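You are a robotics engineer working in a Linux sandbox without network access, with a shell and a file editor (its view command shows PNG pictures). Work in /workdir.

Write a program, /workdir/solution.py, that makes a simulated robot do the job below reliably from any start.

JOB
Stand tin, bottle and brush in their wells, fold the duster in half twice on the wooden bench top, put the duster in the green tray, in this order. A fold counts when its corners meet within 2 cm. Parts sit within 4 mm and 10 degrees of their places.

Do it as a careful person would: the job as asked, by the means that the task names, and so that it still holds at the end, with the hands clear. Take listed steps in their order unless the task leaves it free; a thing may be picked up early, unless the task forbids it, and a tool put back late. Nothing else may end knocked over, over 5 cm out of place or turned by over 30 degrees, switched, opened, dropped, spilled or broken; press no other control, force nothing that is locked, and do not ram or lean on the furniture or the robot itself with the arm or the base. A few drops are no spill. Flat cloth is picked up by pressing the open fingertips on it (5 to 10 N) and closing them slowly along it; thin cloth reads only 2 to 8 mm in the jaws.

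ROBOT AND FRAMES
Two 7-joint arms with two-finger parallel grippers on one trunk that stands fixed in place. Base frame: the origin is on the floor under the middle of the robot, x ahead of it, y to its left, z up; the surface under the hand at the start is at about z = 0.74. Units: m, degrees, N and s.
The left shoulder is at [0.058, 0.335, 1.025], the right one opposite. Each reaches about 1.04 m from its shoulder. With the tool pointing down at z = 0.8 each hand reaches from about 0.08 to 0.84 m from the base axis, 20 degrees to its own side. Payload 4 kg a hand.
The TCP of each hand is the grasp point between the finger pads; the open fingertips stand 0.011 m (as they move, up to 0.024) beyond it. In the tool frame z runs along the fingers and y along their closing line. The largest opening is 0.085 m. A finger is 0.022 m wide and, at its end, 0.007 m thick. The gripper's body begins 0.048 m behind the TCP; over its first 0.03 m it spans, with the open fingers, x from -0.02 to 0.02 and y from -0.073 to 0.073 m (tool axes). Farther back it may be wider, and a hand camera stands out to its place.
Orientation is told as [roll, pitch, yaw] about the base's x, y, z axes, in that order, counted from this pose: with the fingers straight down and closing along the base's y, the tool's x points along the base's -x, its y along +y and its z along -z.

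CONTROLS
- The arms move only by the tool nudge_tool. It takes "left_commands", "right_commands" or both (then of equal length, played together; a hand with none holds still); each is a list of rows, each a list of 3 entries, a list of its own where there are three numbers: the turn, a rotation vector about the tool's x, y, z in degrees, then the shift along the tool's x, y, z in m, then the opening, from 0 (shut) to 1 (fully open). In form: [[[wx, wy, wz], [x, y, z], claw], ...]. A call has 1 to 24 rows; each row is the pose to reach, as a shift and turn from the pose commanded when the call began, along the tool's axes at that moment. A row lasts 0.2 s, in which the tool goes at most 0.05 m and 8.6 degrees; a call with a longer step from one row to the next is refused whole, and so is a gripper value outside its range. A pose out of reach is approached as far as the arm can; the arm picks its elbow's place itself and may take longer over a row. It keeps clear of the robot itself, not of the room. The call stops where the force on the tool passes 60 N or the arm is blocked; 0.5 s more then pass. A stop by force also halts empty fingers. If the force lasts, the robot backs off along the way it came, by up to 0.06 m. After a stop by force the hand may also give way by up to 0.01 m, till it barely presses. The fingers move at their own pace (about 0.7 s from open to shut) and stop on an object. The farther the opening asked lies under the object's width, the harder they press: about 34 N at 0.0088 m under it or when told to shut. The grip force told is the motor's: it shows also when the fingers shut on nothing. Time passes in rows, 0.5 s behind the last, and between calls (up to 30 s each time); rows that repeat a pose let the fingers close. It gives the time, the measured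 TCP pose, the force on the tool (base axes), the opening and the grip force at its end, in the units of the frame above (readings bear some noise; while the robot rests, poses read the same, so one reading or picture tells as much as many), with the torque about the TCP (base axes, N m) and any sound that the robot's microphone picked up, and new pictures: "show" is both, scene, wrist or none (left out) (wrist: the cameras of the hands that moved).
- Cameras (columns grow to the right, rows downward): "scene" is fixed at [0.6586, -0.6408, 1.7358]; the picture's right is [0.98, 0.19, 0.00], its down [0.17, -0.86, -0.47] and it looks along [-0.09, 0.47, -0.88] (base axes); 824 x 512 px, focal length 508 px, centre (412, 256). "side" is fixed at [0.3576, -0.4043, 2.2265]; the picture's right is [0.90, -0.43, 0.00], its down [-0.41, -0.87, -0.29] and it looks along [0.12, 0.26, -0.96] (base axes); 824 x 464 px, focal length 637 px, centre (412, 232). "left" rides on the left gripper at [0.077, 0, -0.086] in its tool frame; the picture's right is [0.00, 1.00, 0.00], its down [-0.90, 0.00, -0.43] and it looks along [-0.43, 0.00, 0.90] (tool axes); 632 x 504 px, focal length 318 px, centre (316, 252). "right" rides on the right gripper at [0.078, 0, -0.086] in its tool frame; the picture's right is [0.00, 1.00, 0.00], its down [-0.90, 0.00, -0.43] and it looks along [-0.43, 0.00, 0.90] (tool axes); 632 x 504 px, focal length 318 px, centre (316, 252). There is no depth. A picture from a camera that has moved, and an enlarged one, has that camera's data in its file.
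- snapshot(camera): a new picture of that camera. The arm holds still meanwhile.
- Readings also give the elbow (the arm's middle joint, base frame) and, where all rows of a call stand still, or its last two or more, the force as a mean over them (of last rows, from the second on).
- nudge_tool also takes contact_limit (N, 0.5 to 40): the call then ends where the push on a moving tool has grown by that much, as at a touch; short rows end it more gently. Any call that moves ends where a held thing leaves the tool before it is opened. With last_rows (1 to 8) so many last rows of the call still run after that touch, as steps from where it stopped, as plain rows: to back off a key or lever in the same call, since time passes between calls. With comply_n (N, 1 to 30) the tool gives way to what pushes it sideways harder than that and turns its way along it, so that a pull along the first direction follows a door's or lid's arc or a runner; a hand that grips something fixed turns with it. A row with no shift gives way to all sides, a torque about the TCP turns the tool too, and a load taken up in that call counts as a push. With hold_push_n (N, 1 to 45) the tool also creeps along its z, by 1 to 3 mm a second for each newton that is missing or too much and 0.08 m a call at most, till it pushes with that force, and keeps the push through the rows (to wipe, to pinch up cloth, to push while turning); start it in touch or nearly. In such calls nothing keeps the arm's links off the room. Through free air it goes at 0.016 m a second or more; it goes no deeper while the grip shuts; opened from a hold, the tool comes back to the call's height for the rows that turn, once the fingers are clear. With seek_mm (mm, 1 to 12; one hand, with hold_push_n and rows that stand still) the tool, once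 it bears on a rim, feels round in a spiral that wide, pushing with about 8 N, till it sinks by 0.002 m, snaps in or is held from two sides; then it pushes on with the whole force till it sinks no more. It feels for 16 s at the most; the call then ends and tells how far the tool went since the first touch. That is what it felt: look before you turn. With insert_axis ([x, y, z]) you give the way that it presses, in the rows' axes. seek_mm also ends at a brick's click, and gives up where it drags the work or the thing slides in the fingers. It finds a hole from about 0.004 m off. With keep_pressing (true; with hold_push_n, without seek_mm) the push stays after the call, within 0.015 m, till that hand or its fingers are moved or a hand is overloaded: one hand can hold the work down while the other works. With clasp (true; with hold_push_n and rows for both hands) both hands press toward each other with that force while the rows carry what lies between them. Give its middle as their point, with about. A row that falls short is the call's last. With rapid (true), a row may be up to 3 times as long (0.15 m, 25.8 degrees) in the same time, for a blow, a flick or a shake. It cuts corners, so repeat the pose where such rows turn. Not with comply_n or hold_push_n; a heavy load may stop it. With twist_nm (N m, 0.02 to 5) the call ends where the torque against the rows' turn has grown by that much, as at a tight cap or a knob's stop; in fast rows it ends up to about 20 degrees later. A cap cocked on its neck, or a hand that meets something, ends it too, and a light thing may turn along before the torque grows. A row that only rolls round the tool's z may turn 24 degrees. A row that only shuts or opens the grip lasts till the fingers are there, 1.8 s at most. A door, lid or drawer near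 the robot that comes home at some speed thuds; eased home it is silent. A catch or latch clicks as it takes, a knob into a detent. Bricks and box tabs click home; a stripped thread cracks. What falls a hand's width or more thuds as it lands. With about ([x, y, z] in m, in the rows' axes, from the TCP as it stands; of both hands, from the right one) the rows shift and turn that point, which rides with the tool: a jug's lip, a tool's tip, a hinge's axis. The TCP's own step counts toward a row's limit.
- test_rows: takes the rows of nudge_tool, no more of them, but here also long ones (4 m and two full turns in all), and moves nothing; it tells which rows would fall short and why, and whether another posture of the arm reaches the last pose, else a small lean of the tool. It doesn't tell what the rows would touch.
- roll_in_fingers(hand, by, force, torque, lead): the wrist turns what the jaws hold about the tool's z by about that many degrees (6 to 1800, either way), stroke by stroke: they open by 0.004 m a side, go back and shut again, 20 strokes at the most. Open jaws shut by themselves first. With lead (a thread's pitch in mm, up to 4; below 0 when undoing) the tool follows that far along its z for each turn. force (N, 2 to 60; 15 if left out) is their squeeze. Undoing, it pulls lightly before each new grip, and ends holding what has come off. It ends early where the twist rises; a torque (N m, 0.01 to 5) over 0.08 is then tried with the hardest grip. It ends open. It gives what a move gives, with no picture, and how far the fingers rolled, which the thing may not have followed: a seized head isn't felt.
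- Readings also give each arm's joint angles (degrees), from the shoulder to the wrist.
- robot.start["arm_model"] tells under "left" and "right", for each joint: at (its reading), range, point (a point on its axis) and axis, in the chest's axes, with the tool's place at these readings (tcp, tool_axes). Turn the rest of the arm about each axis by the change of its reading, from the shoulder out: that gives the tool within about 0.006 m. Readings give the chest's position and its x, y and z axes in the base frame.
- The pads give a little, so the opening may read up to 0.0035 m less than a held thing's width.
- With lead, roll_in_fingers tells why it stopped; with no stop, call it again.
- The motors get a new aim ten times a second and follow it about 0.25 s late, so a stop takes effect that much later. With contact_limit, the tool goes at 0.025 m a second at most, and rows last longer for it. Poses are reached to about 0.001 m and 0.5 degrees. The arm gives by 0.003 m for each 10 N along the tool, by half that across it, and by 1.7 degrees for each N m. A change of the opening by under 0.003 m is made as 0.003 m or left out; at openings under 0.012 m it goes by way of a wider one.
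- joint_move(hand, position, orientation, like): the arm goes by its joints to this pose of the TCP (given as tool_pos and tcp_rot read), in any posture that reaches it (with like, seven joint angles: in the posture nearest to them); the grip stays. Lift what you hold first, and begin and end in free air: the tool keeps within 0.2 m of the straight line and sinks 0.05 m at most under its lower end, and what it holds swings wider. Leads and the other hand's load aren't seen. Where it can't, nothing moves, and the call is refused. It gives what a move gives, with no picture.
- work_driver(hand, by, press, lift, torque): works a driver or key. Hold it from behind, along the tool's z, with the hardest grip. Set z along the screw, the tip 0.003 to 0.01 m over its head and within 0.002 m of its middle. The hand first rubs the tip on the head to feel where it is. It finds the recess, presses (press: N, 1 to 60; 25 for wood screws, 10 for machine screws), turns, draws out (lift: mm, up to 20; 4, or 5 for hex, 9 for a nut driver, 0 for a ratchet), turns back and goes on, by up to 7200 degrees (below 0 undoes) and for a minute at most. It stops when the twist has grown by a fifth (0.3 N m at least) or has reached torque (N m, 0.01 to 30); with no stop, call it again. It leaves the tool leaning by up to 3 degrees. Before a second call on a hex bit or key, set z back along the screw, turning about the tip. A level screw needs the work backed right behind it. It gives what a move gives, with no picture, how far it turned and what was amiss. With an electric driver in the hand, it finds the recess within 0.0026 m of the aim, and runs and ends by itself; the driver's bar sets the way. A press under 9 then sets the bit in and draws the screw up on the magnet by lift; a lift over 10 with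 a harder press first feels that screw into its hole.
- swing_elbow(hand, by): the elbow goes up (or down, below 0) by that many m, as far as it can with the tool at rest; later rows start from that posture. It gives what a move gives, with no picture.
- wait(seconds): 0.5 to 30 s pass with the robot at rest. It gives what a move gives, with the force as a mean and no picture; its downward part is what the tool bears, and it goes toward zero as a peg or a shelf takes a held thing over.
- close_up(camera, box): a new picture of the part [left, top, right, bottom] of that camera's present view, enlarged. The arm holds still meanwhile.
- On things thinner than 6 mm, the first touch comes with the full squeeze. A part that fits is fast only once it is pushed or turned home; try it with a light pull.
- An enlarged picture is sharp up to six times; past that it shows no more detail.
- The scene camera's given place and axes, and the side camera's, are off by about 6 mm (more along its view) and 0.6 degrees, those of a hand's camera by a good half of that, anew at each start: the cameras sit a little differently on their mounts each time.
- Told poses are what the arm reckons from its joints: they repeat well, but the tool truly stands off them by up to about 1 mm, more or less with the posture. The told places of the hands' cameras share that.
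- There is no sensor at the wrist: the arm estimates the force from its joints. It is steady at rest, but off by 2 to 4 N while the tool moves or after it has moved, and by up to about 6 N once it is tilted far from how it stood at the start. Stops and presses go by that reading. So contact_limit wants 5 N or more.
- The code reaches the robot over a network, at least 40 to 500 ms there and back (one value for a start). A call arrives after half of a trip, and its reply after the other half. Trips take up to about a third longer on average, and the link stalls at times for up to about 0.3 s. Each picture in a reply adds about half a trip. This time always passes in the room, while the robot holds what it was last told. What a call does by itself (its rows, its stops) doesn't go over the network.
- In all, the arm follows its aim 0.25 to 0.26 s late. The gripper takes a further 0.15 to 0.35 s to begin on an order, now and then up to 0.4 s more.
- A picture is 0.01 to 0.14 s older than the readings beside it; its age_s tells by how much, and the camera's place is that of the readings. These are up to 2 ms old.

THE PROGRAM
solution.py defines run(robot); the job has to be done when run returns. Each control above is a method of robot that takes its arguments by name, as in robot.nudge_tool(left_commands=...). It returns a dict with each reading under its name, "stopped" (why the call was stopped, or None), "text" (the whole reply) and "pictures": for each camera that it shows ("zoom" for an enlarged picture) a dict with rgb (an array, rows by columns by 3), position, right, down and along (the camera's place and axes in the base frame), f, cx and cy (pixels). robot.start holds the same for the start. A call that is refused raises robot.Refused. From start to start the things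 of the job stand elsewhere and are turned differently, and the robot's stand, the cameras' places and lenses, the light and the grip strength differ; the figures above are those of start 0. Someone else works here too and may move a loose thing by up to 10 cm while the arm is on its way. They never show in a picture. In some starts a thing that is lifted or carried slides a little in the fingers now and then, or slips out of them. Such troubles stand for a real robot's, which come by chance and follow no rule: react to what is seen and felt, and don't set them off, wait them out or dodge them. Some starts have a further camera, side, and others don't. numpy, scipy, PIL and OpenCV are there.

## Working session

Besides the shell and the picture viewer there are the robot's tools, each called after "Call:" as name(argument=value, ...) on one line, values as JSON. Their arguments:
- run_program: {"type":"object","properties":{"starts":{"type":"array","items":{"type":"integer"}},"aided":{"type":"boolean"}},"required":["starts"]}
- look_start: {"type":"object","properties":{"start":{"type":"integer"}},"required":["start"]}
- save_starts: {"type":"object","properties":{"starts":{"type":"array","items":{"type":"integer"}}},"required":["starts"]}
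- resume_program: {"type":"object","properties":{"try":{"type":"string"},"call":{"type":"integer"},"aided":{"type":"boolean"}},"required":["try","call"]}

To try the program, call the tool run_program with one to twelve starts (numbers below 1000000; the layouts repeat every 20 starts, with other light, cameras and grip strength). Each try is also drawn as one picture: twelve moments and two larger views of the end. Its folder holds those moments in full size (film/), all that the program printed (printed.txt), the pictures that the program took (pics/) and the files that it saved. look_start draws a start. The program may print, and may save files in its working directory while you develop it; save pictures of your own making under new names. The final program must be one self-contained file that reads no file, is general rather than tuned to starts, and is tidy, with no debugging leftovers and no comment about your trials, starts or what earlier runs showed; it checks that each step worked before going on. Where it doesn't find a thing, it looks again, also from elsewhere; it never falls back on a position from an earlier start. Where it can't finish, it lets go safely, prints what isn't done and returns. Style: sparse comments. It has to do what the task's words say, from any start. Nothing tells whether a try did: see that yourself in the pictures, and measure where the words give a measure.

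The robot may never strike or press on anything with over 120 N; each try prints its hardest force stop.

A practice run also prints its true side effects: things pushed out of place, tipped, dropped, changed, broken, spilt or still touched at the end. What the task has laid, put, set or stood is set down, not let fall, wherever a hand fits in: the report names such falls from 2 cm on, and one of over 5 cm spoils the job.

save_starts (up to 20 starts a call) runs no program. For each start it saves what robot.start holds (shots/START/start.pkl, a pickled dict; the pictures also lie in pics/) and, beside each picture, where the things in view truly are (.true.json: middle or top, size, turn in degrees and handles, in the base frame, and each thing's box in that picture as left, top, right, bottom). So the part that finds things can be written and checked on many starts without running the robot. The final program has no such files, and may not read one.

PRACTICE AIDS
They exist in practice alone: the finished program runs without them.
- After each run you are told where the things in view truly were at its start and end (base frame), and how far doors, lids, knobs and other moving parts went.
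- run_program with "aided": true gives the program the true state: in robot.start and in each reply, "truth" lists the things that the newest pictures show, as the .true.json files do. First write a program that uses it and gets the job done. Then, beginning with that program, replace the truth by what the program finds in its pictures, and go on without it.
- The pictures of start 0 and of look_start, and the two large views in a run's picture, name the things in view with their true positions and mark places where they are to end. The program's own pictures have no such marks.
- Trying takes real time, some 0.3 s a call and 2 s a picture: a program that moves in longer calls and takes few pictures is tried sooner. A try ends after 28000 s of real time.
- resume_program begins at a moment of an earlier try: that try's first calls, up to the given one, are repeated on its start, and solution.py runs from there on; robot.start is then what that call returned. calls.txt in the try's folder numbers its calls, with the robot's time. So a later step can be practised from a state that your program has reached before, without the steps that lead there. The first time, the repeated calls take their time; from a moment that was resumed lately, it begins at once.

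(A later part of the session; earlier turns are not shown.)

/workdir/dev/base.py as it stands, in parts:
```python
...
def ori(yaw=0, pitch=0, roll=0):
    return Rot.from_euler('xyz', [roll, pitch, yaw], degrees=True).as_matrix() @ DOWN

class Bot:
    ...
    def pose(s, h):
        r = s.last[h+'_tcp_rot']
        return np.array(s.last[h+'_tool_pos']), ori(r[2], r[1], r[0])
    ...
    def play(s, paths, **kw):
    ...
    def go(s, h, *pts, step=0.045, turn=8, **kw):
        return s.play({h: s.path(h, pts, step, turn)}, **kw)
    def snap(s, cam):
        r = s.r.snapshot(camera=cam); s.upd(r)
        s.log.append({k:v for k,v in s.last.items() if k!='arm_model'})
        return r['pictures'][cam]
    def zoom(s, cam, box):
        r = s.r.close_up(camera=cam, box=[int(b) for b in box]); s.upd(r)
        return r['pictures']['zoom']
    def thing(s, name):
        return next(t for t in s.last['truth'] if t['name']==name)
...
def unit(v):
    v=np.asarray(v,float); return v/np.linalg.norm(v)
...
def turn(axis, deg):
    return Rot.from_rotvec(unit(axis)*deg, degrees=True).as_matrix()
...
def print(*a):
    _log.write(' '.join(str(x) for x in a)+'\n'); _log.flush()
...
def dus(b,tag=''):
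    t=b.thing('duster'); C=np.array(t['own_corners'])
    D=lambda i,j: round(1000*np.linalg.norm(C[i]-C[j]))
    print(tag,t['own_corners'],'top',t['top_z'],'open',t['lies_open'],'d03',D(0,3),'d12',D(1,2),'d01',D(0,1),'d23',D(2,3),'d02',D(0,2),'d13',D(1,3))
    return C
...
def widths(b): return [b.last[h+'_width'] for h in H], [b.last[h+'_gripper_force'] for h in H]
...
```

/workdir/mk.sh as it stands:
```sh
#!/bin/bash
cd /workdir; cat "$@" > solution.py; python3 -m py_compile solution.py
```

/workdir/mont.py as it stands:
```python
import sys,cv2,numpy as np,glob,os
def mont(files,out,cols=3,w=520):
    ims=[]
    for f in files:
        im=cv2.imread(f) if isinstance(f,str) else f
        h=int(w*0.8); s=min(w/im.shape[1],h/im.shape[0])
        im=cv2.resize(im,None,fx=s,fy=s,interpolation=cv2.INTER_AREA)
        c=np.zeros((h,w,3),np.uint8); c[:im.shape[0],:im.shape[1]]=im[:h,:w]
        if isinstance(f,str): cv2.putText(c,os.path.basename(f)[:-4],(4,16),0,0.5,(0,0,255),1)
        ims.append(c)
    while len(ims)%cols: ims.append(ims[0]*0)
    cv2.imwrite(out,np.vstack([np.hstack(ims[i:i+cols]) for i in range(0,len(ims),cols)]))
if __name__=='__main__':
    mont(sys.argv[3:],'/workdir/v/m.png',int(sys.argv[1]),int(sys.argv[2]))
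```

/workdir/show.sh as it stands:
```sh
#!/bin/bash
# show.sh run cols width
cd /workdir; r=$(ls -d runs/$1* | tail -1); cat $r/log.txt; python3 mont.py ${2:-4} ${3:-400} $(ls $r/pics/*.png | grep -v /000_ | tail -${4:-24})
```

View /workdir/v/m.png

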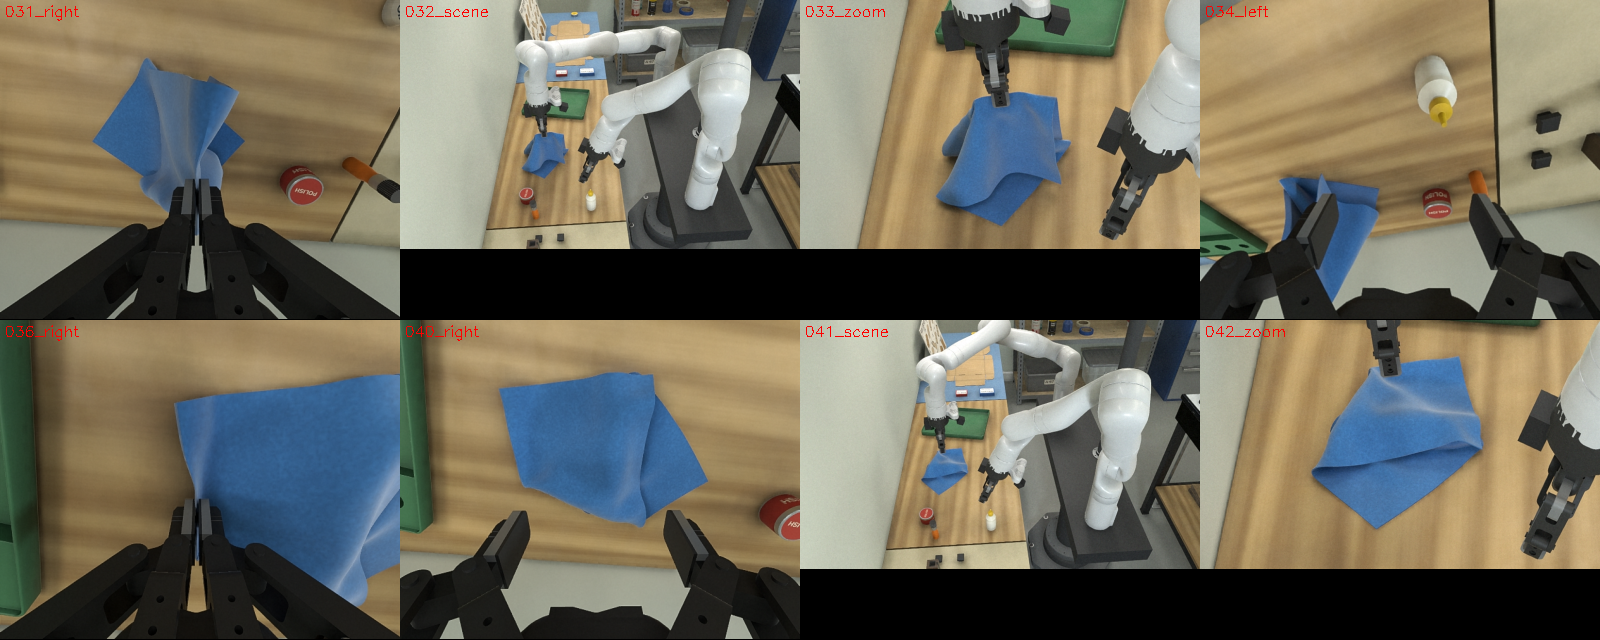

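```bash
cd /workdir; cat >> dev/base.py <<'E'
def frame(c, tilt=0, lean=0):
    # closing line along c; tilt lowers the finger on the -c side
    y=unit(c); R=np.column_stack([np.cross(y,-Z),y,-Z])
    return turn(np.cross(y,Z),tilt)@turn(y,lean)@R
def epinch(b,h,inner,c,w,tilt=0,push=7,n=10,flip=False,keep=1.0):
    R=frame(c,tilt)
    if flip: R=R@turn(Z,180)
    P=inner-c*w/2-R[:,2]*0.024
    b.go(h,(P+Z*0.06,R,w/0.085),(P+Z*0.008,))
    b.go(h,(P+Z*0.003,None,None,4),hold_push_n=push)
    p,r=b.pose(h)
    b.play({h:[(p+c*keep*w/2*min(1,i/n),r,w/0.085*max(0,1-i/n)) for i in range(1,n+5)]},hold_push_n=push)
    return b.last[h+'_width']
E
cat > dev/e8.py <<'E'
def run(robot):
    b = Bot(robot)
    h='right'
    b.go('left',([0.40,0.36,0.95],ori(-10,-20)))
    C = np.array(b.thing('duster')['corners']); C[:,2]=0.74
    side=unit(C[0]+C[3]-C[1]-C[2]); d=np.cross(Z,side)   # d toward robot
    def test(tag,inner,c,w,**kw):
        wd=epinch(b,h,inner,c,w,**kw); p,_=b.pose(h)
        b.go(h,(p+Z*0.025,),step=0.012); print(tag,'width',wd,b.last[h+'_width']); dus(b,'  ')
        b.snap('right')
        b.go(h,(p+Z*0.004,),step=0.012)
        b.go(h,(None,None,w/0.085),(p+Z*0.07,))
    test('open edge s32',C[1]+side*0.03-d*0.034,-d,0.044,flip=True)
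    test('open edge s32 tilt6',C[1]+side*0.285-d*0.034,-d,0.044,flip=True,tilt=6)
    test('crease along',(C[2]+C[3])/2+d*0.010+side*0.022,side,0.044,keep=0)
    test('middle hard',(C[0]+C[1])/2-d*0.012+side*0.022,side,0.044,keep=0,push=25)
    b.go(h,(C.mean(0)+Z*0.2,ori(5),1)); b.snap('right')
E
./mk.sh dev/base.py dev/e8.py
```

```text
(no output)
```

Call:
resume_program(try="007_start12", call=14, aided=true)

```text
start 12: the program ran to its end; ended at 79 s after 31 calls; force stops 0; side effects: none; picture: runs/009_start12/film.png
truly, at the start (base frame, m): green tray middle [0.578, -0.259, 0.752], turned -11.0 degrees; polish tin middle [0.668, 0.288, 0.758], turned -98.0 degrees; oil bottle middle [0.441, 0.335, 0.789], turned 40.0 degrees; track brush middle [0.632, 0.363, 0.783], turned 88.0 degrees; duster middle [0.549, 0.067, 0.742], its own corners [[0.375, 0.207, 0.741], [0.407, -0.104, 0.741], [0.724, -0.07, 0.742], [0.689, 0.227, 0.741]], 98% lying open; wooden bench top top [0.562, -0.025, 0.74], turned 90.0 degrees; green tray top [0.539, -0.251, 0.744], turned -11.0 degrees; guide block middle [0.545, 0.455, 0.751], turned -90.0 degrees; guide block middle [0.615, 0.455, 0.751], turned -90.0 degrees; sash stile middle [0.615, 0.53, 0.8], turned -180.0 degrees; sash roller middle [0.52, 0.54, 0.758], turned -90.0 degrees; sash stile middle [0.615, 0.615, 0.8], turned -180.0 degrees; dust seal middle [0.44, 0.625, 0.752], turned -90.0 degrees; sash roller middle [0.52, 0.625, 0.758], turned -90.0 degrees
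truly, at the end (base frame, m): green tray middle [0.578, -0.259, 0.752], turned -11.0 degrees; polish tin middle [0.668, 0.288, 0.758], turned -98.0 degrees; oil bottle middle [0.441, 0.335, 0.789], turned 40.0 degrees; track brush middle [0.632, 0.363, 0.783], turned 88.0 degrees; duster middle [0.608, 0.066, 0.744], its own corners [[0.517, 0.191, 0.742], [0.527, -0.069, 0.743], [0.527, -0.076, 0.741], [0.523, 0.191, 0.741]], 48% lying open; wooden bench top top [0.562, -0.025, 0.74], turned 90.0 degrees; green tray top [0.539, -0.251, 0.744], turned -11.0 degrees; guide block middle [0.545, 0.455, 0.751], turned -90.0 degrees; sash roller middle [0.52, 0.54, 0.758], turned -90.0 degrees; guide block middle [0.615, 0.455, 0.751], turned -90.0 degrees; sash stile middle [0.615, 0.53, 0.8], turned -180.0 degrees; sash stile middle [0.615, 0.615, 0.8], turned -180.0 degrees
```

```bash
cd /workdir; ./show.sh 009 5 320 5
```

```text
open edge s32 width 0.0264 0.0
   [[0.515, 0.221, 0.742], [0.547, -0.092, 0.742], [0.552, -0.093, 0.741], [0.525, 0.22, 0.741]] top 0.753 open 0.52 d03 10 d12 5 d01 315 d23 314 d02 316 d13 313
open edge s32 tilt6 width 0.0399 0.0
   [[0.515, 0.221, 0.742], [0.547, -0.092, 0.742], [0.552, -0.093, 0.741], [0.525, 0.22, 0.741]] top 0.753 open 0.52 d03 10 d12 5 d01 315 d23 314 d02 316 d13 313
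crease along width 0.0015 0.0015
   [[0.532, 0.211, 0.743], [0.567, -0.083, 0.743], [0.568, -0.09, 0.741], [0.538, 0.213, 0.741]] top 0.772 open 0.46 d03 7 d12 7 d01 296 d23 304 d02 303 d13 297
middle hard width 0.0039 0.0036
   [[0.514, 0.182, 0.742], [0.527, -0.067, 0.743], [0.527, -0.075, 0.741], [0.52, 0.181, 0.741]] top 0.773 open 0.45 d03 6 d12 8 d01 249 d23 256 d02 257 d13 248
```

View /workdir/v/m.png

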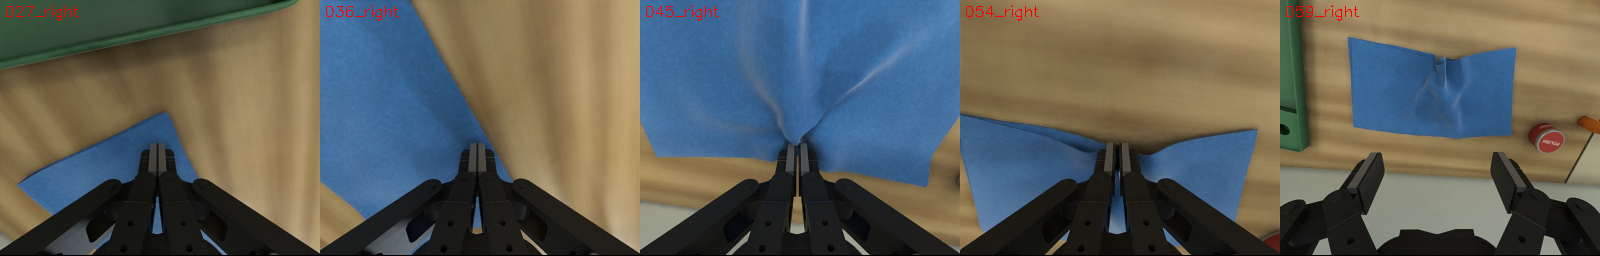

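```bash
cd /workdir; cat > dev/e8.py <<'E'
def run(robot):
    b = Bot(robot)
    h='right'
    b.go('left',([0.40,0.40,0.95],ori(0,-20)))
    C = np.array(b.thing('duster')['corners']); C[:,2]=0.74
    side=unit(C[0]+C[3]-C[1]-C[2]); d=np.cross(Z,side)   # d toward robot
    def test(tag,inner,c,w,**kw):
        wd=epinch(b,h,inner,c,w,**kw); p,_=b.pose(h); dus(b,'  ')
        b.go(h,(p+Z*0.02,),step=0.012); print(tag,'width',wd,b.last[h+'_width'])
        b.zoom('right',[166,150,466,390])
        b.go(h,(p+Z*0.003,),step=0.012)
        b.go(h,(None,None,w/0.085+.1,3),(p+Z*0.07,))
    test('open edge soft',C[1]+side*0.09-d*0.014,side,0.044,keep=0)
    test('open edge hard',C[1]+side*0.27-d*0.014,side,0.044,keep=0,push=25)
    test('short end s34',C[1]-d*0.11+side*0.034,side,0.044)
    test('middle hard',C[1]-d*0.10+side*0.22,side,0.044,keep=0,push=25)
    b.go(h,(C.mean(0)+Z*0.2,ori(5),1)); b.snap('right')
E
./mk.sh dev/base.py dev/e8.py
```

```text
(no output)
```

Call:
resume_program(try="007_start12", call=14, aided=true)

```text
start 12: the program ran to its end; ended at 100 s after 31 calls; force stops 0; side effects: none; picture: runs/010_start12/film.png
truly, at the start (base frame, m): green tray middle [0.578, -0.259, 0.752], turned -11.0 degrees; polish tin middle [0.668, 0.288, 0.758], turned -98.0 degrees; oil bottle middle [0.441, 0.335, 0.789], turned 40.0 degrees; track brush middle [0.632, 0.363, 0.783], turned 88.0 degrees; duster middle [0.549, 0.067, 0.742], its own corners [[0.375, 0.207, 0.741], [0.407, -0.104, 0.741], [0.724, -0.07, 0.742], [0.689, 0.227, 0.741]], 98% lying open; wooden bench top top [0.562, -0.025, 0.74], turned 90.0 degrees; green tray top [0.539, -0.251, 0.744], turned -11.0 degrees; guide block middle [0.545, 0.455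, 0.751], turned -90.0 degrees; guide block middle [0.615, 0.455, 0.751], turned -90.0 degrees; sash stile middle [0.615, 0.53, 0.8], turned -180.0 degrees; sash roller middle [0.52, 0.54, 0.758], turned -90.0 degrees; sash stile middle [0.615, 0.615, 0.8], turned -180.0 degrees; dust seal middle [0.44, 0.625, 0.752], turned -90.0 degrees; sash roller middle [0.52, 0.625, 0.758], turned -90.0 degrees
truly, at the end (base frame, m): green tray middle [0.578, -0.259, 0.752], turned -11.0 degrees; polish tin middle [0.668, 0.288, 0.758], turned -98.0 degrees; oil bottle middle [0.441, 0.335, 0.789], turned 40.0 degrees; track brush middle [0.632, 0.363, 0.783], turned 88.0 degrees; duster middle [0.604, 0.079, 0.743], its own corners [[0.491, 0.175, 0.741], [0.554, -0.075, 0.743], [0.554, -0.076, 0.741], [0.513, 0.211, 0.741]], 47% lying open; wooden bench top top [0.562, -0.025, 0.74], turned 90.0 degrees; green tray top [0.539, -0.251, 0.744], turned -11.0 degrees; guide block middle [0.545, 0.455, 0.751], turned -90.0 degrees; sash roller middle [0.52, 0.54, 0.758], turned -90.0 degrees; sash stile middle [0.615, 0.53, 0.8], turned -180.0 degrees; guide block middle [0.615, 0.455, 0.751], turned -90.0 degrees; sash stile middle [0.615, 0.615, 0.8], turned -180.0 degrees
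```

```bash
cd /workdir; ./show.sh 010 5 320 5
```

```text
   [[0.498, 0.202, 0.741], [0.546, -0.073, 0.742], [0.552, -0.089, 0.741], [0.522, 0.216, 0.741]] top 0.757 open 0.51 d03 28 d12 17 d01 279 d23 306 d02 296 d13 290
open edge soft width 0.0033 0.0033
   [[0.509, 0.188, 0.741], [0.535, -0.068, 0.742], [0.541, -0.081, 0.741], [0.523, 0.199, 0.741]] top 0.762 open 0.47 d03 18 d12 14 d01 257 d23 281 d02 271 d13 267
open edge hard width 0.0063 0.0024
   [[0.493, 0.184, 0.741], [0.549, -0.079, 0.742], [0.552, -0.086, 0.741], [0.51, 0.212, 0.741]] top 0.761 open 0.48 d03 33 d12 8 d01 269 d23 301 d02 276 d13 294
short end s34 width 0.0021 0.0021
   [[0.503, 0.186, 0.741], [0.555, -0.07, 0.743], [0.554, -0.071, 0.741], [0.523, 0.211, 0.741]] top 0.774 open 0.45 d03 32 d12 2 d01 261 d23 284 d02 262 d13 283
middle hard width 0.0063 0.0039
```

View /workdir/v/m.png

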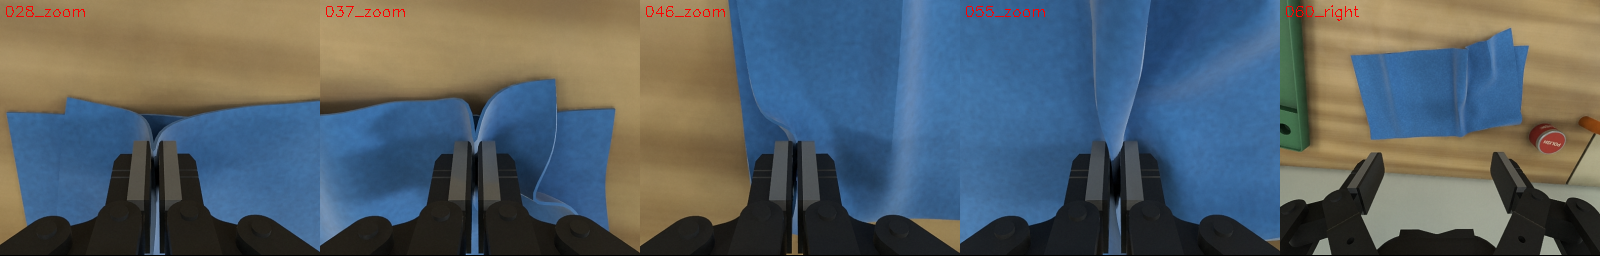

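```bash
cd /workdir; cat > dev/e9.py <<'E'
L=0.315
def run(robot):
    b = Bot(robot)
    h='right'
    b.go('left',([0.40,0.33,0.90],ori(-25,-30)))
    C = np.array(b.thing('duster')['corners']); C[:,2]=0.74
    side=unit(C[0]+C[3]-C[1]-C[2]); d=np.cross(Z,side)   # d toward robot
    w=0.044
    wd=epinch(b,h,(C[2]+C[3])/2+d*0.012+side*w/2,side,w,keep=0,push=10); p,_=b.pose(h); dus(b,f'seed {wd}')
    b.go(h,(p+Z*0.05+d*0.01,),step=0.012); dus(b,'lifted'); b.snap('right')
    b.go(h,(p+Z*0.008+d*0.01,),step=0.012)
    b.go(h,(None,None,0.4,3),(p+Z*0.07,)); dus(b,'released'); b.snap('right')
    C = np.array(b.thing('duster')['corners']); C[:,2]=0.74
    c=C.mean(0)
    w=0.05
    wd=epinch(b,h,c+d*0.005+side*w/2,side,w,keep=0,push=10); p,_=b.pose(h); dus(b,f'pinch {wd}')
    P=p.copy(); P[2]=0.74
    hang=L/2-w/2+0.024
    b.go(h,(P+Z*(hang+0.04),),step=0.02)
    b.go(h,(P+Z*(hang+0.04)+side*0.12,),step=0.015)
    b.snap('right'); dus(b,'hang'); b.snap('left')
    b.go(h,(P+Z*(hang-0.02)+side*0.04,),(P+Z*0.04-side*0.08,),(P+Z*0.04-side*0.11,),step=0.015)
    b.snap('right'); dus(b,'laid'); print(widths(b))
    b.go(h,(None,None,0.5))
    b.go(h,(b.pose(h)[0]+Z*0.05-side*0.02,),(c-side*0.04+Z*0.14-d*0.03,ori(5),1),step=0.03)
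    b.snap('right'); dus(b,'end'); print(b.thing('duster')['corners'])
E
./mk.sh dev/base.py dev/e9.py
```

```text
(no output)
```

Call:
resume_program(try="007_start12", call=14, aided=true)

```text
start 12: the program ran to its end; ended at 75 s after 21 calls; force stops 0; side effects: none; picture: runs/011_start12/film.png
truly, at the start (base frame, m): green tray middle [0.578, -0.259, 0.752], turned -11.0 degrees; polish tin middle [0.668, 0.288, 0.758], turned -98.0 degrees; oil bottle middle [0.441, 0.335, 0.789], turned 40.0 degrees; track brush middle [0.632, 0.363, 0.783], turned 88.0 degrees; duster middle [0.549, 0.067, 0.742], its own corners [[0.375, 0.207, 0.741], [0.407, -0.104, 0.741], [0.724, -0.07, 0.742], [0.689, 0.227, 0.741]], 98% lying open; wooden bench top top [0.562, -0.025, 0.74], turned 90.0 degrees; green tray top [0.539, -0.251, 0.744], turned -11.0 degrees; guide block middle [0.545, 0.455, 0.751], turned -90.0 degrees; guide block middle [0.615, 0.455, 0.751], turned -90.0 degrees; sash stile middle [0.615, 0.53, 0.8], turned -180.0 degrees; sash roller middle [0.52, 0.54, 0.758], turned -90.0 degrees; sash stile middle [0.615, 0.615, 0.8], turned -180.0 degrees; dust seal middle [0.44, 0.625, 0.752], turned -90.0 degrees; sash roller middle [0.52, 0.625, 0.758], turned -90.0 degrees
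truly, at the end (base frame, m): green tray middle [0.578, -0.259, 0.752], turned -11.0 degrees; polish tin middle [0.668, 0.288, 0.758], turned -98.0 degrees; oil bottle middle [0.441, 0.335, 0.789], turned 40.0 degrees; track brush middle [0.632, 0.363, 0.783], turned 88.0 degrees; duster middle [0.631, 0.006, 0.75], its own corners [[0.551, 0.068, 0.744], [0.559, 0.034, 0.741], [0.556, 0.062, 0.741], [0.552, 0.062, 0.743]], 24% lying open; wooden bench top top [0.562, -0.025, 0.74], turned 90.0 degrees; green tray top [0.539, -0.251, 0.744], turned -11.0 degrees; guide block middle [0.545, 0.455, 0.751], turned -90.0 degrees; sash roller middle [0.52, 0.54, 0.758], turned -90.0 degrees; guide block middle [0.615, 0.455, 0.751], turned -90.0 degrees; sash stile middle [0.615, 0.53, 0.8], turned -180.0 degrees; sash stile middle [0.615, 0.615, 0.8], turned -180.0 degrees
```

```bash
cd /workdir; ./show.sh 011 3 450 6
```

```text
seed 0.0048 [[0.524, 0.218, 0.742], [0.576, -0.089, 0.742], [0.578, -0.092, 0.741], [0.532, 0.219, 0.741]] top 0.76 open 0.48 d03 8 d12 4 d01 311 d23 314 d02 315 d13 311
lifted [[0.532, 0.21, 0.743], [0.577, -0.093, 0.742], [0.578, -0.096, 0.741], [0.535, 0.216, 0.741]] top 0.793 open 0.45 d03 7 d12 3 d01 306 d23 315 d02 309 d13 312
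released [[0.53, 0.21, 0.743], [0.573, -0.094, 0.742], [0.575, -0.097, 0.741], [0.535, 0.216, 0.741]] top 0.769 open 0.48 d03 8 d12 4 d01 307 d23 316 d02 310 d13 312
pinch 0.0081 [[0.534, 0.193, 0.743], [0.568, -0.077, 0.742], [0.569, -0.081, 0.741], [0.538, 0.205, 0.741]] top 0.775 open 0.44 d03 13 d12 4 d01 272 d23 288 d02 276 d13 284
hang [[0.551, 0.082, 0.771], [0.558, 0.066, 0.768], [0.558, 0.081, 0.755], [0.554, 0.081, 0.756]] top 0.934 open 0.08 d03 15 d12 20 d01 18 d23 4 d02 17 d13 20
laid [[0.552, 0.069, 0.744], [0.559, 0.035, 0.741], [0.556, 0.062, 0.741], [0.552, 0.063, 0.743]] top 0.785 open 0.22 d03 6 d12 27 d01 35 d23 5 d02 9 d13 29
([0.0852, 0.0033], [0.0, 24.1])
end [[0.551, 0.068, 0.744], [0.559, 0.034, 0.741], [0.556, 0.062, 0.741], [0.552, 0.062, 0.743]] top 0.784 open 0.24 d03 6 d12 28 d01 35 d23 4 d02 8 d13 29
[[0.551, 0.068, 0.744], [0.558, -0.058, 0.766], [0.699, -0.055, 0.761], [0.704, 0.097, 0.748]]
```

View /workdir/v/m.png

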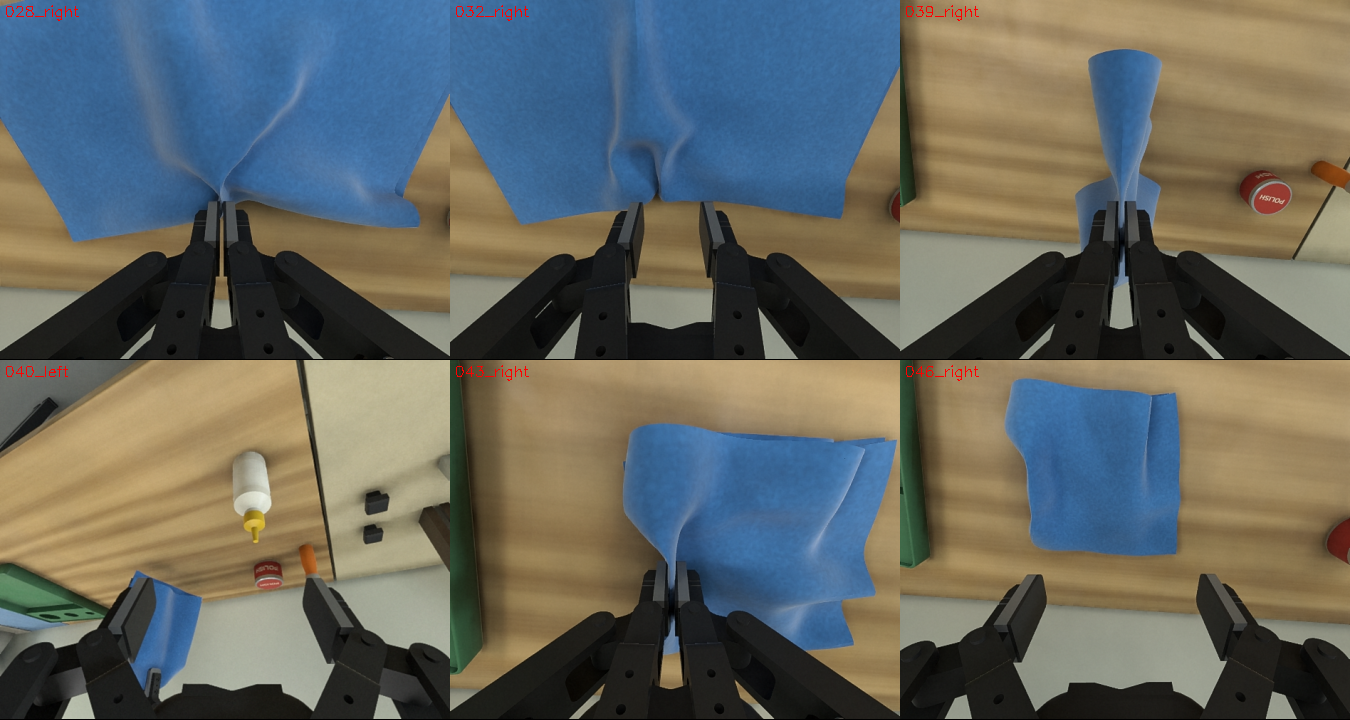

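```bash
cd /workdir && ls && cat dev/base.py && cat mk.sh show.sh
```

```text
__pycache__
dev
dump.py
mk.sh
mont.py
pics
runs
shots
show.sh
solution.py
start0
tools.py
v
import pickle
import numpy as np
import cv2
from scipy.spatial.transform import Rotation as Rot

DOWN = np.diag([-1.0, 1.0, -1.0])
def ori(yaw=0, pitch=0, roll=0):
    return Rot.from_euler('xyz', [roll, pitch, yaw], degrees=True).as_matrix() @ DOWN

class Bot:
    def __init__(s, robot):
        s.r = robot; s.last = robot.start
        s.grip = {h: min(1, s.last[h+'_width']/0.085) if s.last[h+'_gripper_force']<5 else 0 for h in ('left','right')}
        s.log=[]
    def pose(s, h):
        r = s.last[h+'_tcp_rot']
        return np.array(s.last[h+'_tool_pos']), ori(r[2], r[1], r[0])
    def upd(s, r):
        s.last = {**s.last, **r}; return r
    def path(s, h, pts, step=0.045, turn=8):
        p, R = s.pose(h); g = s.grip[h]; out = []
        for q in pts:
            p1 = p if q[0] is None else np.array(q[0], float)
            R1 = R if len(q) < 2 or q[1] is None else q[1]
            g1 = g if len(q) < 3 or q[2] is None else q[2]
            w = Rot.from_matrix(R.T @ R1).as_rotvec()
            n = max(1, int(np.ceil(max(np.linalg.norm(p1-p)/step, np.degrees(np.linalg.norm(w))/turn))))
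            if len(q) > 3: n = max(n, q[3])
            for i in range(1, n+1):
                t = i/n
                out.append((p+(p1-p)*t, R @ Rot.from_rotvec(w*t).as_matrix(), g+(g1-g)*t))
            p, R, g = p1, R1, g1
        return out
    def play(s, paths, **kw):
        n = max(len(v) for v in paths.values())
        paths = {h: v+[v[-1]]*(n-len(v)) for h, v in paths.items()}
        for a in range(0, n, 24):
            cmd = {}
            for h, v in paths.items():
                p0, R0 = s.pose(h)
                cmd[h+'_commands'] = [[Rot.from_matrix(R0.T @ R).as_rotvec(degrees=True).tolist(), (R0.T @ (p-p0)).tolist(), float(np.clip(g,0,1))] for p, R, g in v[a:a+24]]
                s.grip[h] = v[a:a+24][-1][2]
            r = s.upd(s.r.nudge_tool(**cmd, **kw))
            if r['stopped']:
                print('STOP', r['stopped']); break
        return r
    def go(s, h, *pts, step=0.045, turn=8, **kw):
        return s.play({h: s.path(h, pts, step, turn)}, **kw)
    def snap(s, cam):
        r = s.r.snapshot(camera=cam); s.upd(r)
        s.log.append({k:v for k,v in s.last.items() if k!='arm_model'})
        return r['pictures'][cam]
    def zoom(s, cam, box):
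        r = s.r.close_up(camera=cam, box=[int(b) for b in box]); s.upd(r)
        return r['pictures']['zoom']
    def thing(s, name):
        return next(t for t in s.last['truth'] if t['name']==name)
    def show(s, h, tag=''):
        L=s.last
        print(tag, h, 't',L['time'], L[h+'_tool_pos'], L[h+'_tcp_rot'], 'F', L[h+'_wrist_force'], 'w', L[h+'_width'], L[h+'_gripper_force'], L[h+'_joint angles'])
    def save(s):
        pickle.dump(s.log, open('log.pkl','wb'))

def proj(c, P):
    d = np.asarray(P, float) - c['position']
    z = d @ c['along']
    return np.stack([c['cx']+c['f']*(d @ c['right'])/z, c['cy']+c['f']*(d @ c['down'])/z], -1)

def variant():
    import os,re
    return int(re.search(r'start(\d+)', os.getcwd()).group(1))
def unit(v):
    v=np.asarray(v,float); return v/np.linalg.norm(v)
def scene_zoom(b, P, half=0.25):
    c=b.r.start['pictures'].get('scene') or b.snap('scene')
    u,v=proj(c,P); k=c['f']*half/np.linalg.norm(np.asarray(P)-c['position'])
    H,W=c['rgb'].shape[:2]
    b.zoom('scene',[max(0,u-k),max(0,v-k*.7),min(W,u+k),min(H,v+k*.7)])
def turn(axis, deg):
    return Rot.from_rotvec(unit(axis)*deg, degrees=True).as_matrix()
_log=open('log.txt','w')
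def print(*a):
    _log.write(' '.join(str(x) for x in a)+'\n'); _log.flush()
Z=np.array([0,0,1.])
def dus(b,tag=''):
    t=b.thing('duster'); C=np.array(t['own_corners'])
    D=lambda i,j: round(1000*np.linalg.norm(C[i]-C[j]))
    print(tag,t['own_corners'],'top',t['top_z'],'open',t['lies_open'],'d03',D(0,3),'d12',D(1,2),'d01',D(0,1),'d23',D(2,3),'d02',D(0,2),'d13',D(1,3))
    return C
H=('left','right')
def widths(b): return [b.last[h+'_width'] for h in H], [b.last[h+'_gripper_force'] for h in H]
def pinch(b, P, R, w, push=7, n=10, zup=0.14, z0=0.03):
    hs=list(P)
    b.play({h:b.path(h,[(P[h]+Z*zup,R[h],w/0.085),(P[h]+Z*z0,)]) for h in hs})
    b.play({h:b.path(h,[(P[h]+Z*(z0-0.005),None,None,4)]) for h in hs}, hold_push_n=push)
    def closing(h):
        p,r=b.pose(h)
        return [(p,r@turn(Z,0.6*(i%2)),w/0.085*max(0,1-i/n)) for i in range(1,n+5)]
    b.play({h:closing(h) for h in hs}, hold_push_n=push)
    print('pinch',b.last['time'],widths(b),[b.pose(h)[0].tolist() for h in hs])
def frame(c, tilt=0, lean=0):
    # closing line along c; tilt lowers the finger on the -c side
    y=unit(c); R=np.column_stack([np.cross(y,-Z),y,-Z])
    return turn(np.cross(y,Z),tilt)@turn(y,lean)@R
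def epinch(b,h,inner,c,w,tilt=0,push=7,n=10,flip=False,keep=1.0):
    R=frame(c,tilt)
    if flip: R=R@turn(Z,180)
    P=inner-c*w/2-R[:,2]*0.024
    b.go(h,(P+Z*0.06,R,w/0.085),(P+Z*0.008,))
    b.go(h,(P+Z*0.003,None,None,4),hold_push_n=push)
    p,r=b.pose(h)
    b.play({h:[(p+c*keep*w/2*min(1,i/n),r,w/0.085*max(0,1-i/n)) for i in range(1,n+5)]},hold_push_n=push)
    return b.last[h+'_width']
#!/bin/bash
cd /workdir; cat "$@" > solution.py; python3 -m py_compile solution.py
#!/bin/bash
# show.sh run cols width
cd /workdir; r=$(ls -d runs/$1* | tail -1); cat $r/log.txt; python3 mont.py ${2:-4} ${3:-400} $(ls $r/pics/*.png | grep -v /000_ | tail -${4:-24})
```

```bash
cd /workdir && cat dev/e6.py && echo ------- && cat dev/e9.py && cat tools.py && ls runs
```

```text
L=0.315
def run(robot):
    b = Bot(robot); k = variant()//20
    w,ins,drag = [(0.04,0.02,0.03),(0.06,0.02,0.03),(0.05,0.03,0.015)][k%3]
    C = np.array(b.thing('duster')['own_corners']); C[:,2]=0.74
    mid={'left':(C[3]+C[0])/2,'right':(C[2]+C[1])/2}
    side=unit(mid['left']-mid['right']); d=np.cross(Z,side)
    inn={'left':-side,'right':side}
    yaw=np.degrees(np.arctan2(-d[1],-d[0]))
    sg={'left':1,'right':-1}
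    R={h:ori(yaw+sg[h]*90) for h in H}
    P={h:mid[h]+inn[h]*ins for h in H}
    pinch(b,P,R,w)
    dus(b,'pinched'); b.snap('right')
    c=(mid['left']+mid['right'])/2
    Q={h:c-inn[h]*(L/2-ins) for h in H}
    hang=L/2-w/2+0.024
    b.play({h:b.path(h,[(Q[h]+Z*(hang+0.015),)],step=0.02) for h in H})
    b.play({h:b.path(h,[(Q[h]+Z*(hang+0.015)+d*0.06,)],step=0.015) for h in H})
    b.snap('right'); dus(b,'hang'); scene_zoom(b,c+Z*0.05,0.25)
    run_=hang-0.034+0.015
    b.play({h:b.path(h,[(Q[h]+Z*0.036+d*(0.06-run_-0.015),),(Q[h]+Z*0.036+d*(0.06-run_-0.015-drag),)],step=0.015) for h in H})
    b.snap('right'); dus(b,'laid')
    b.play({h:b.path(h,[(None,None,0.5)]) for h in H})
    dus(b,'opened')
    b.play({h:b.path(h,[(b.pose(h)[0]+Z*0.05-d*0.02,),(c-inn[h]*0.14+Z*0.14,ori(yaw),1)],step=0.03) for h in H})
    b.snap('right'); b.snap('left'); dus(b,'end'); print(b.thing('duster')['corners'])
-------
L=0.315
def run(robot):
    b = Bot(robot)
    h='right'
    b.go('left',([0.40,0.33,0.90],ori(-25,-30)))
    C = np.array(b.thing('duster')['corners']); C[:,2]=0.74
    side=unit(C[0]+C[3]-C[1]-C[2]); d=np.cross(Z,side)   # d toward robot
    w=0.044
    wd=epinch(b,h,(C[2]+C[3])/2+d*0.012+side*w/2,side,w,keep=0,push=10); p,_=b.pose(h); dus(b,f'seed {wd}')
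    b.go(h,(p+Z*0.05+d*0.01,),step=0.012); dus(b,'lifted'); b.snap('right')
    b.go(h,(p+Z*0.008+d*0.01,),step=0.012)
    b.go(h,(None,None,0.4,3),(p+Z*0.07,)); dus(b,'released'); b.snap('right')
    C = np.array(b.thing('duster')['corners']); C[:,2]=0.74
    c=C.mean(0)
    w=0.05
    wd=epinch(b,h,c+d*0.005+side*w/2,side,w,keep=0,push=10); p,_=b.pose(h); dus(b,f'pinch {wd}')
    P=p.copy(); P[2]=0.74
    hang=L/2-w/2+0.024
    b.go(h,(P+Z*(hang+0.04),),step=0.02)
    b.go(h,(P+Z*(hang+0.04)+side*0.12,),step=0.015)
    b.snap('right'); dus(b,'hang'); b.snap('left')
    b.go(h,(P+Z*(hang-0.02)+side*0.04,),(P+Z*0.04-side*0.08,),(P+Z*0.04-side*0.11,),step=0.015)
    b.snap('right'); dus(b,'laid'); print(widths(b))
    b.go(h,(None,None,0.5))
    b.go(h,(b.pose(h)[0]+Z*0.05-side*0.02,),(c-side*0.04+Z*0.14-d*0.03,ori(5),1),step=0.03)
    b.snap('right'); dus(b,'end'); print(b.thing('duster')['corners'])
import json,cv2,numpy as np,pickle,glob,os
def load(path):
    path=path.replace('.png','')
    c=json.load(open(path+'.json'))
    for k in('position','right','down','along'): c[k]=np.array(c[k])
    c['rgb']=cv2.imread(path+'.png')[...,::-1].copy()
    return c
def proj(c,P):
    d=np.asarray(P,float)-c['position']; z=d@c['along']
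    return np.stack([c['cx']+c['f']*(d@c['right'])/z,c['cy']+c['f']*(d@c['down'])/z],-1)
def ortho(c,ctr,half,z,res=0.0005,yaw=0):
    n=int(2*half/res); a=(np.arange(n)-n/2+.5)*res
    U,V=np.meshgrid(a,-a); cs,sn=np.cos(np.radians(yaw)),np.sin(np.radians(yaw))
    P=np.stack([ctr[0]+cs*U-sn*V,ctr[1]+sn*U+cs*V,U*0+z],-1)
    uv=proj(c,P).astype(np.float32)-0.5
    return cv2.remap(c['rgb'],uv[...,0],uv[...,1],cv2.INTER_LINEAR)
def sv(name,rgb): cv2.imwrite('/workdir/v/'+name+'.png',rgb[...,::-1])
002_start0
003_start0
004_start12
004_start32
004_start52
004_start72
005_start112
005_start12
005_start32
005_start52
005_start72
005_start92
006_start112
006_start12
006_start32
006_start52
006_start72
006_start92
007_start12
007_start32
007_start52
008_start12
009_start12
010_start12
011_start12
```

View /workdir/start0/pics/000_scene.png

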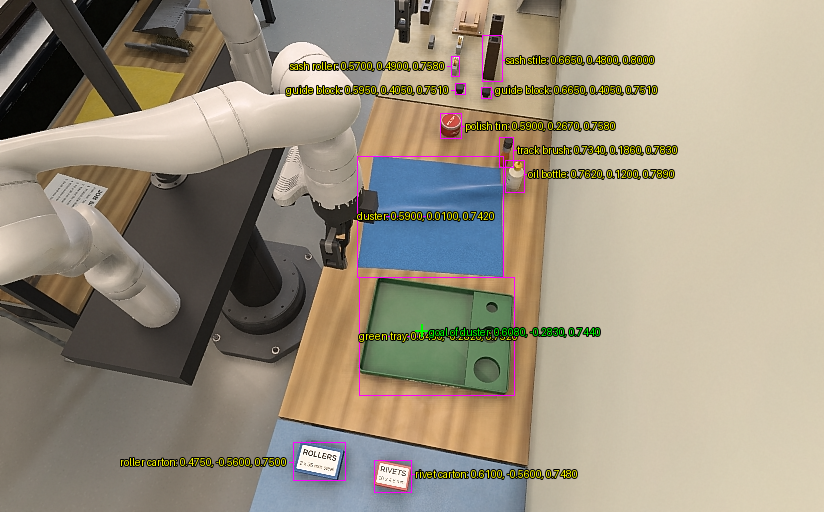

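```bash
cd /workdir && ./show.sh 011 3 500; cat runs/011_start12/printed.txt | tail -30; cat shots/12/*scene*.true.json 2>/dev/null | head -80; ls shots/12 shots/12/pics
```

```text
seed 0.0048 [[0.524, 0.218, 0.742], [0.576, -0.089, 0.742], [0.578, -0.092, 0.741], [0.532, 0.219, 0.741]] top 0.76 open 0.48 d03 8 d12 4 d01 311 d23 314 d02 315 d13 311
lifted [[0.532, 0.21, 0.743], [0.577, -0.093, 0.742], [0.578, -0.096, 0.741], [0.535, 0.216, 0.741]] top 0.793 open 0.45 d03 7 d12 3 d01 306 d23 315 d02 309 d13 312
released [[0.53, 0.21, 0.743], [0.573, -0.094, 0.742], [0.575, -0.097, 0.741], [0.535, 0.216, 0.741]] top 0.769 open 0.48 d03 8 d12 4 d01 307 d23 316 d02 310 d13 312
pinch 0.0081 [[0.534, 0.193, 0.743], [0.568, -0.077, 0.742], [0.569, -0.081, 0.741], [0.538, 0.205, 0.741]] top 0.775 open 0.44 d03 13 d12 4 d01 272 d23 288 d02 276 d13 284
hang [[0.551, 0.082, 0.771], [0.558, 0.066, 0.768], [0.558, 0.081, 0.755], [0.554, 0.081, 0.756]] top 0.934 open 0.08 d03 15 d12 20 d01 18 d23 4 d02 17 d13 20
laid [[0.552, 0.069, 0.744], [0.559, 0.035, 0.741], [0.556, 0.062, 0.741], [0.552, 0.063, 0.743]] top 0.785 open 0.22 d03 6 d12 27 d01 35 d23 5 d02 9 d13 29
([0.0852, 0.0033], [0.0, 24.1])
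end [[0.551, 0.068, 0.744], [0.559, 0.034, 0.741], [0.556, 0.062, 0.741], [0.552, 0.062, 0.743]] top 0.784 open 0.24 d03 6 d12 28 d01 35 d23 4 d02 8 d13 29
[[0.551, 0.068, 0.744], [0.558, -0.058, 0.766], [0.699, -0.055, 0.761], [0.704, 0.097, 0.748]]
shots/12:
pics
start.pkl

shots/12/pics:
000_left.json
000_left.png
000_left.true.json
000_right.json
000_right.png
000_right.true.json
000_scene.json
000_scene.png
000_scene.true.json
000_side.json
000_side.png
000_side.true.json
```

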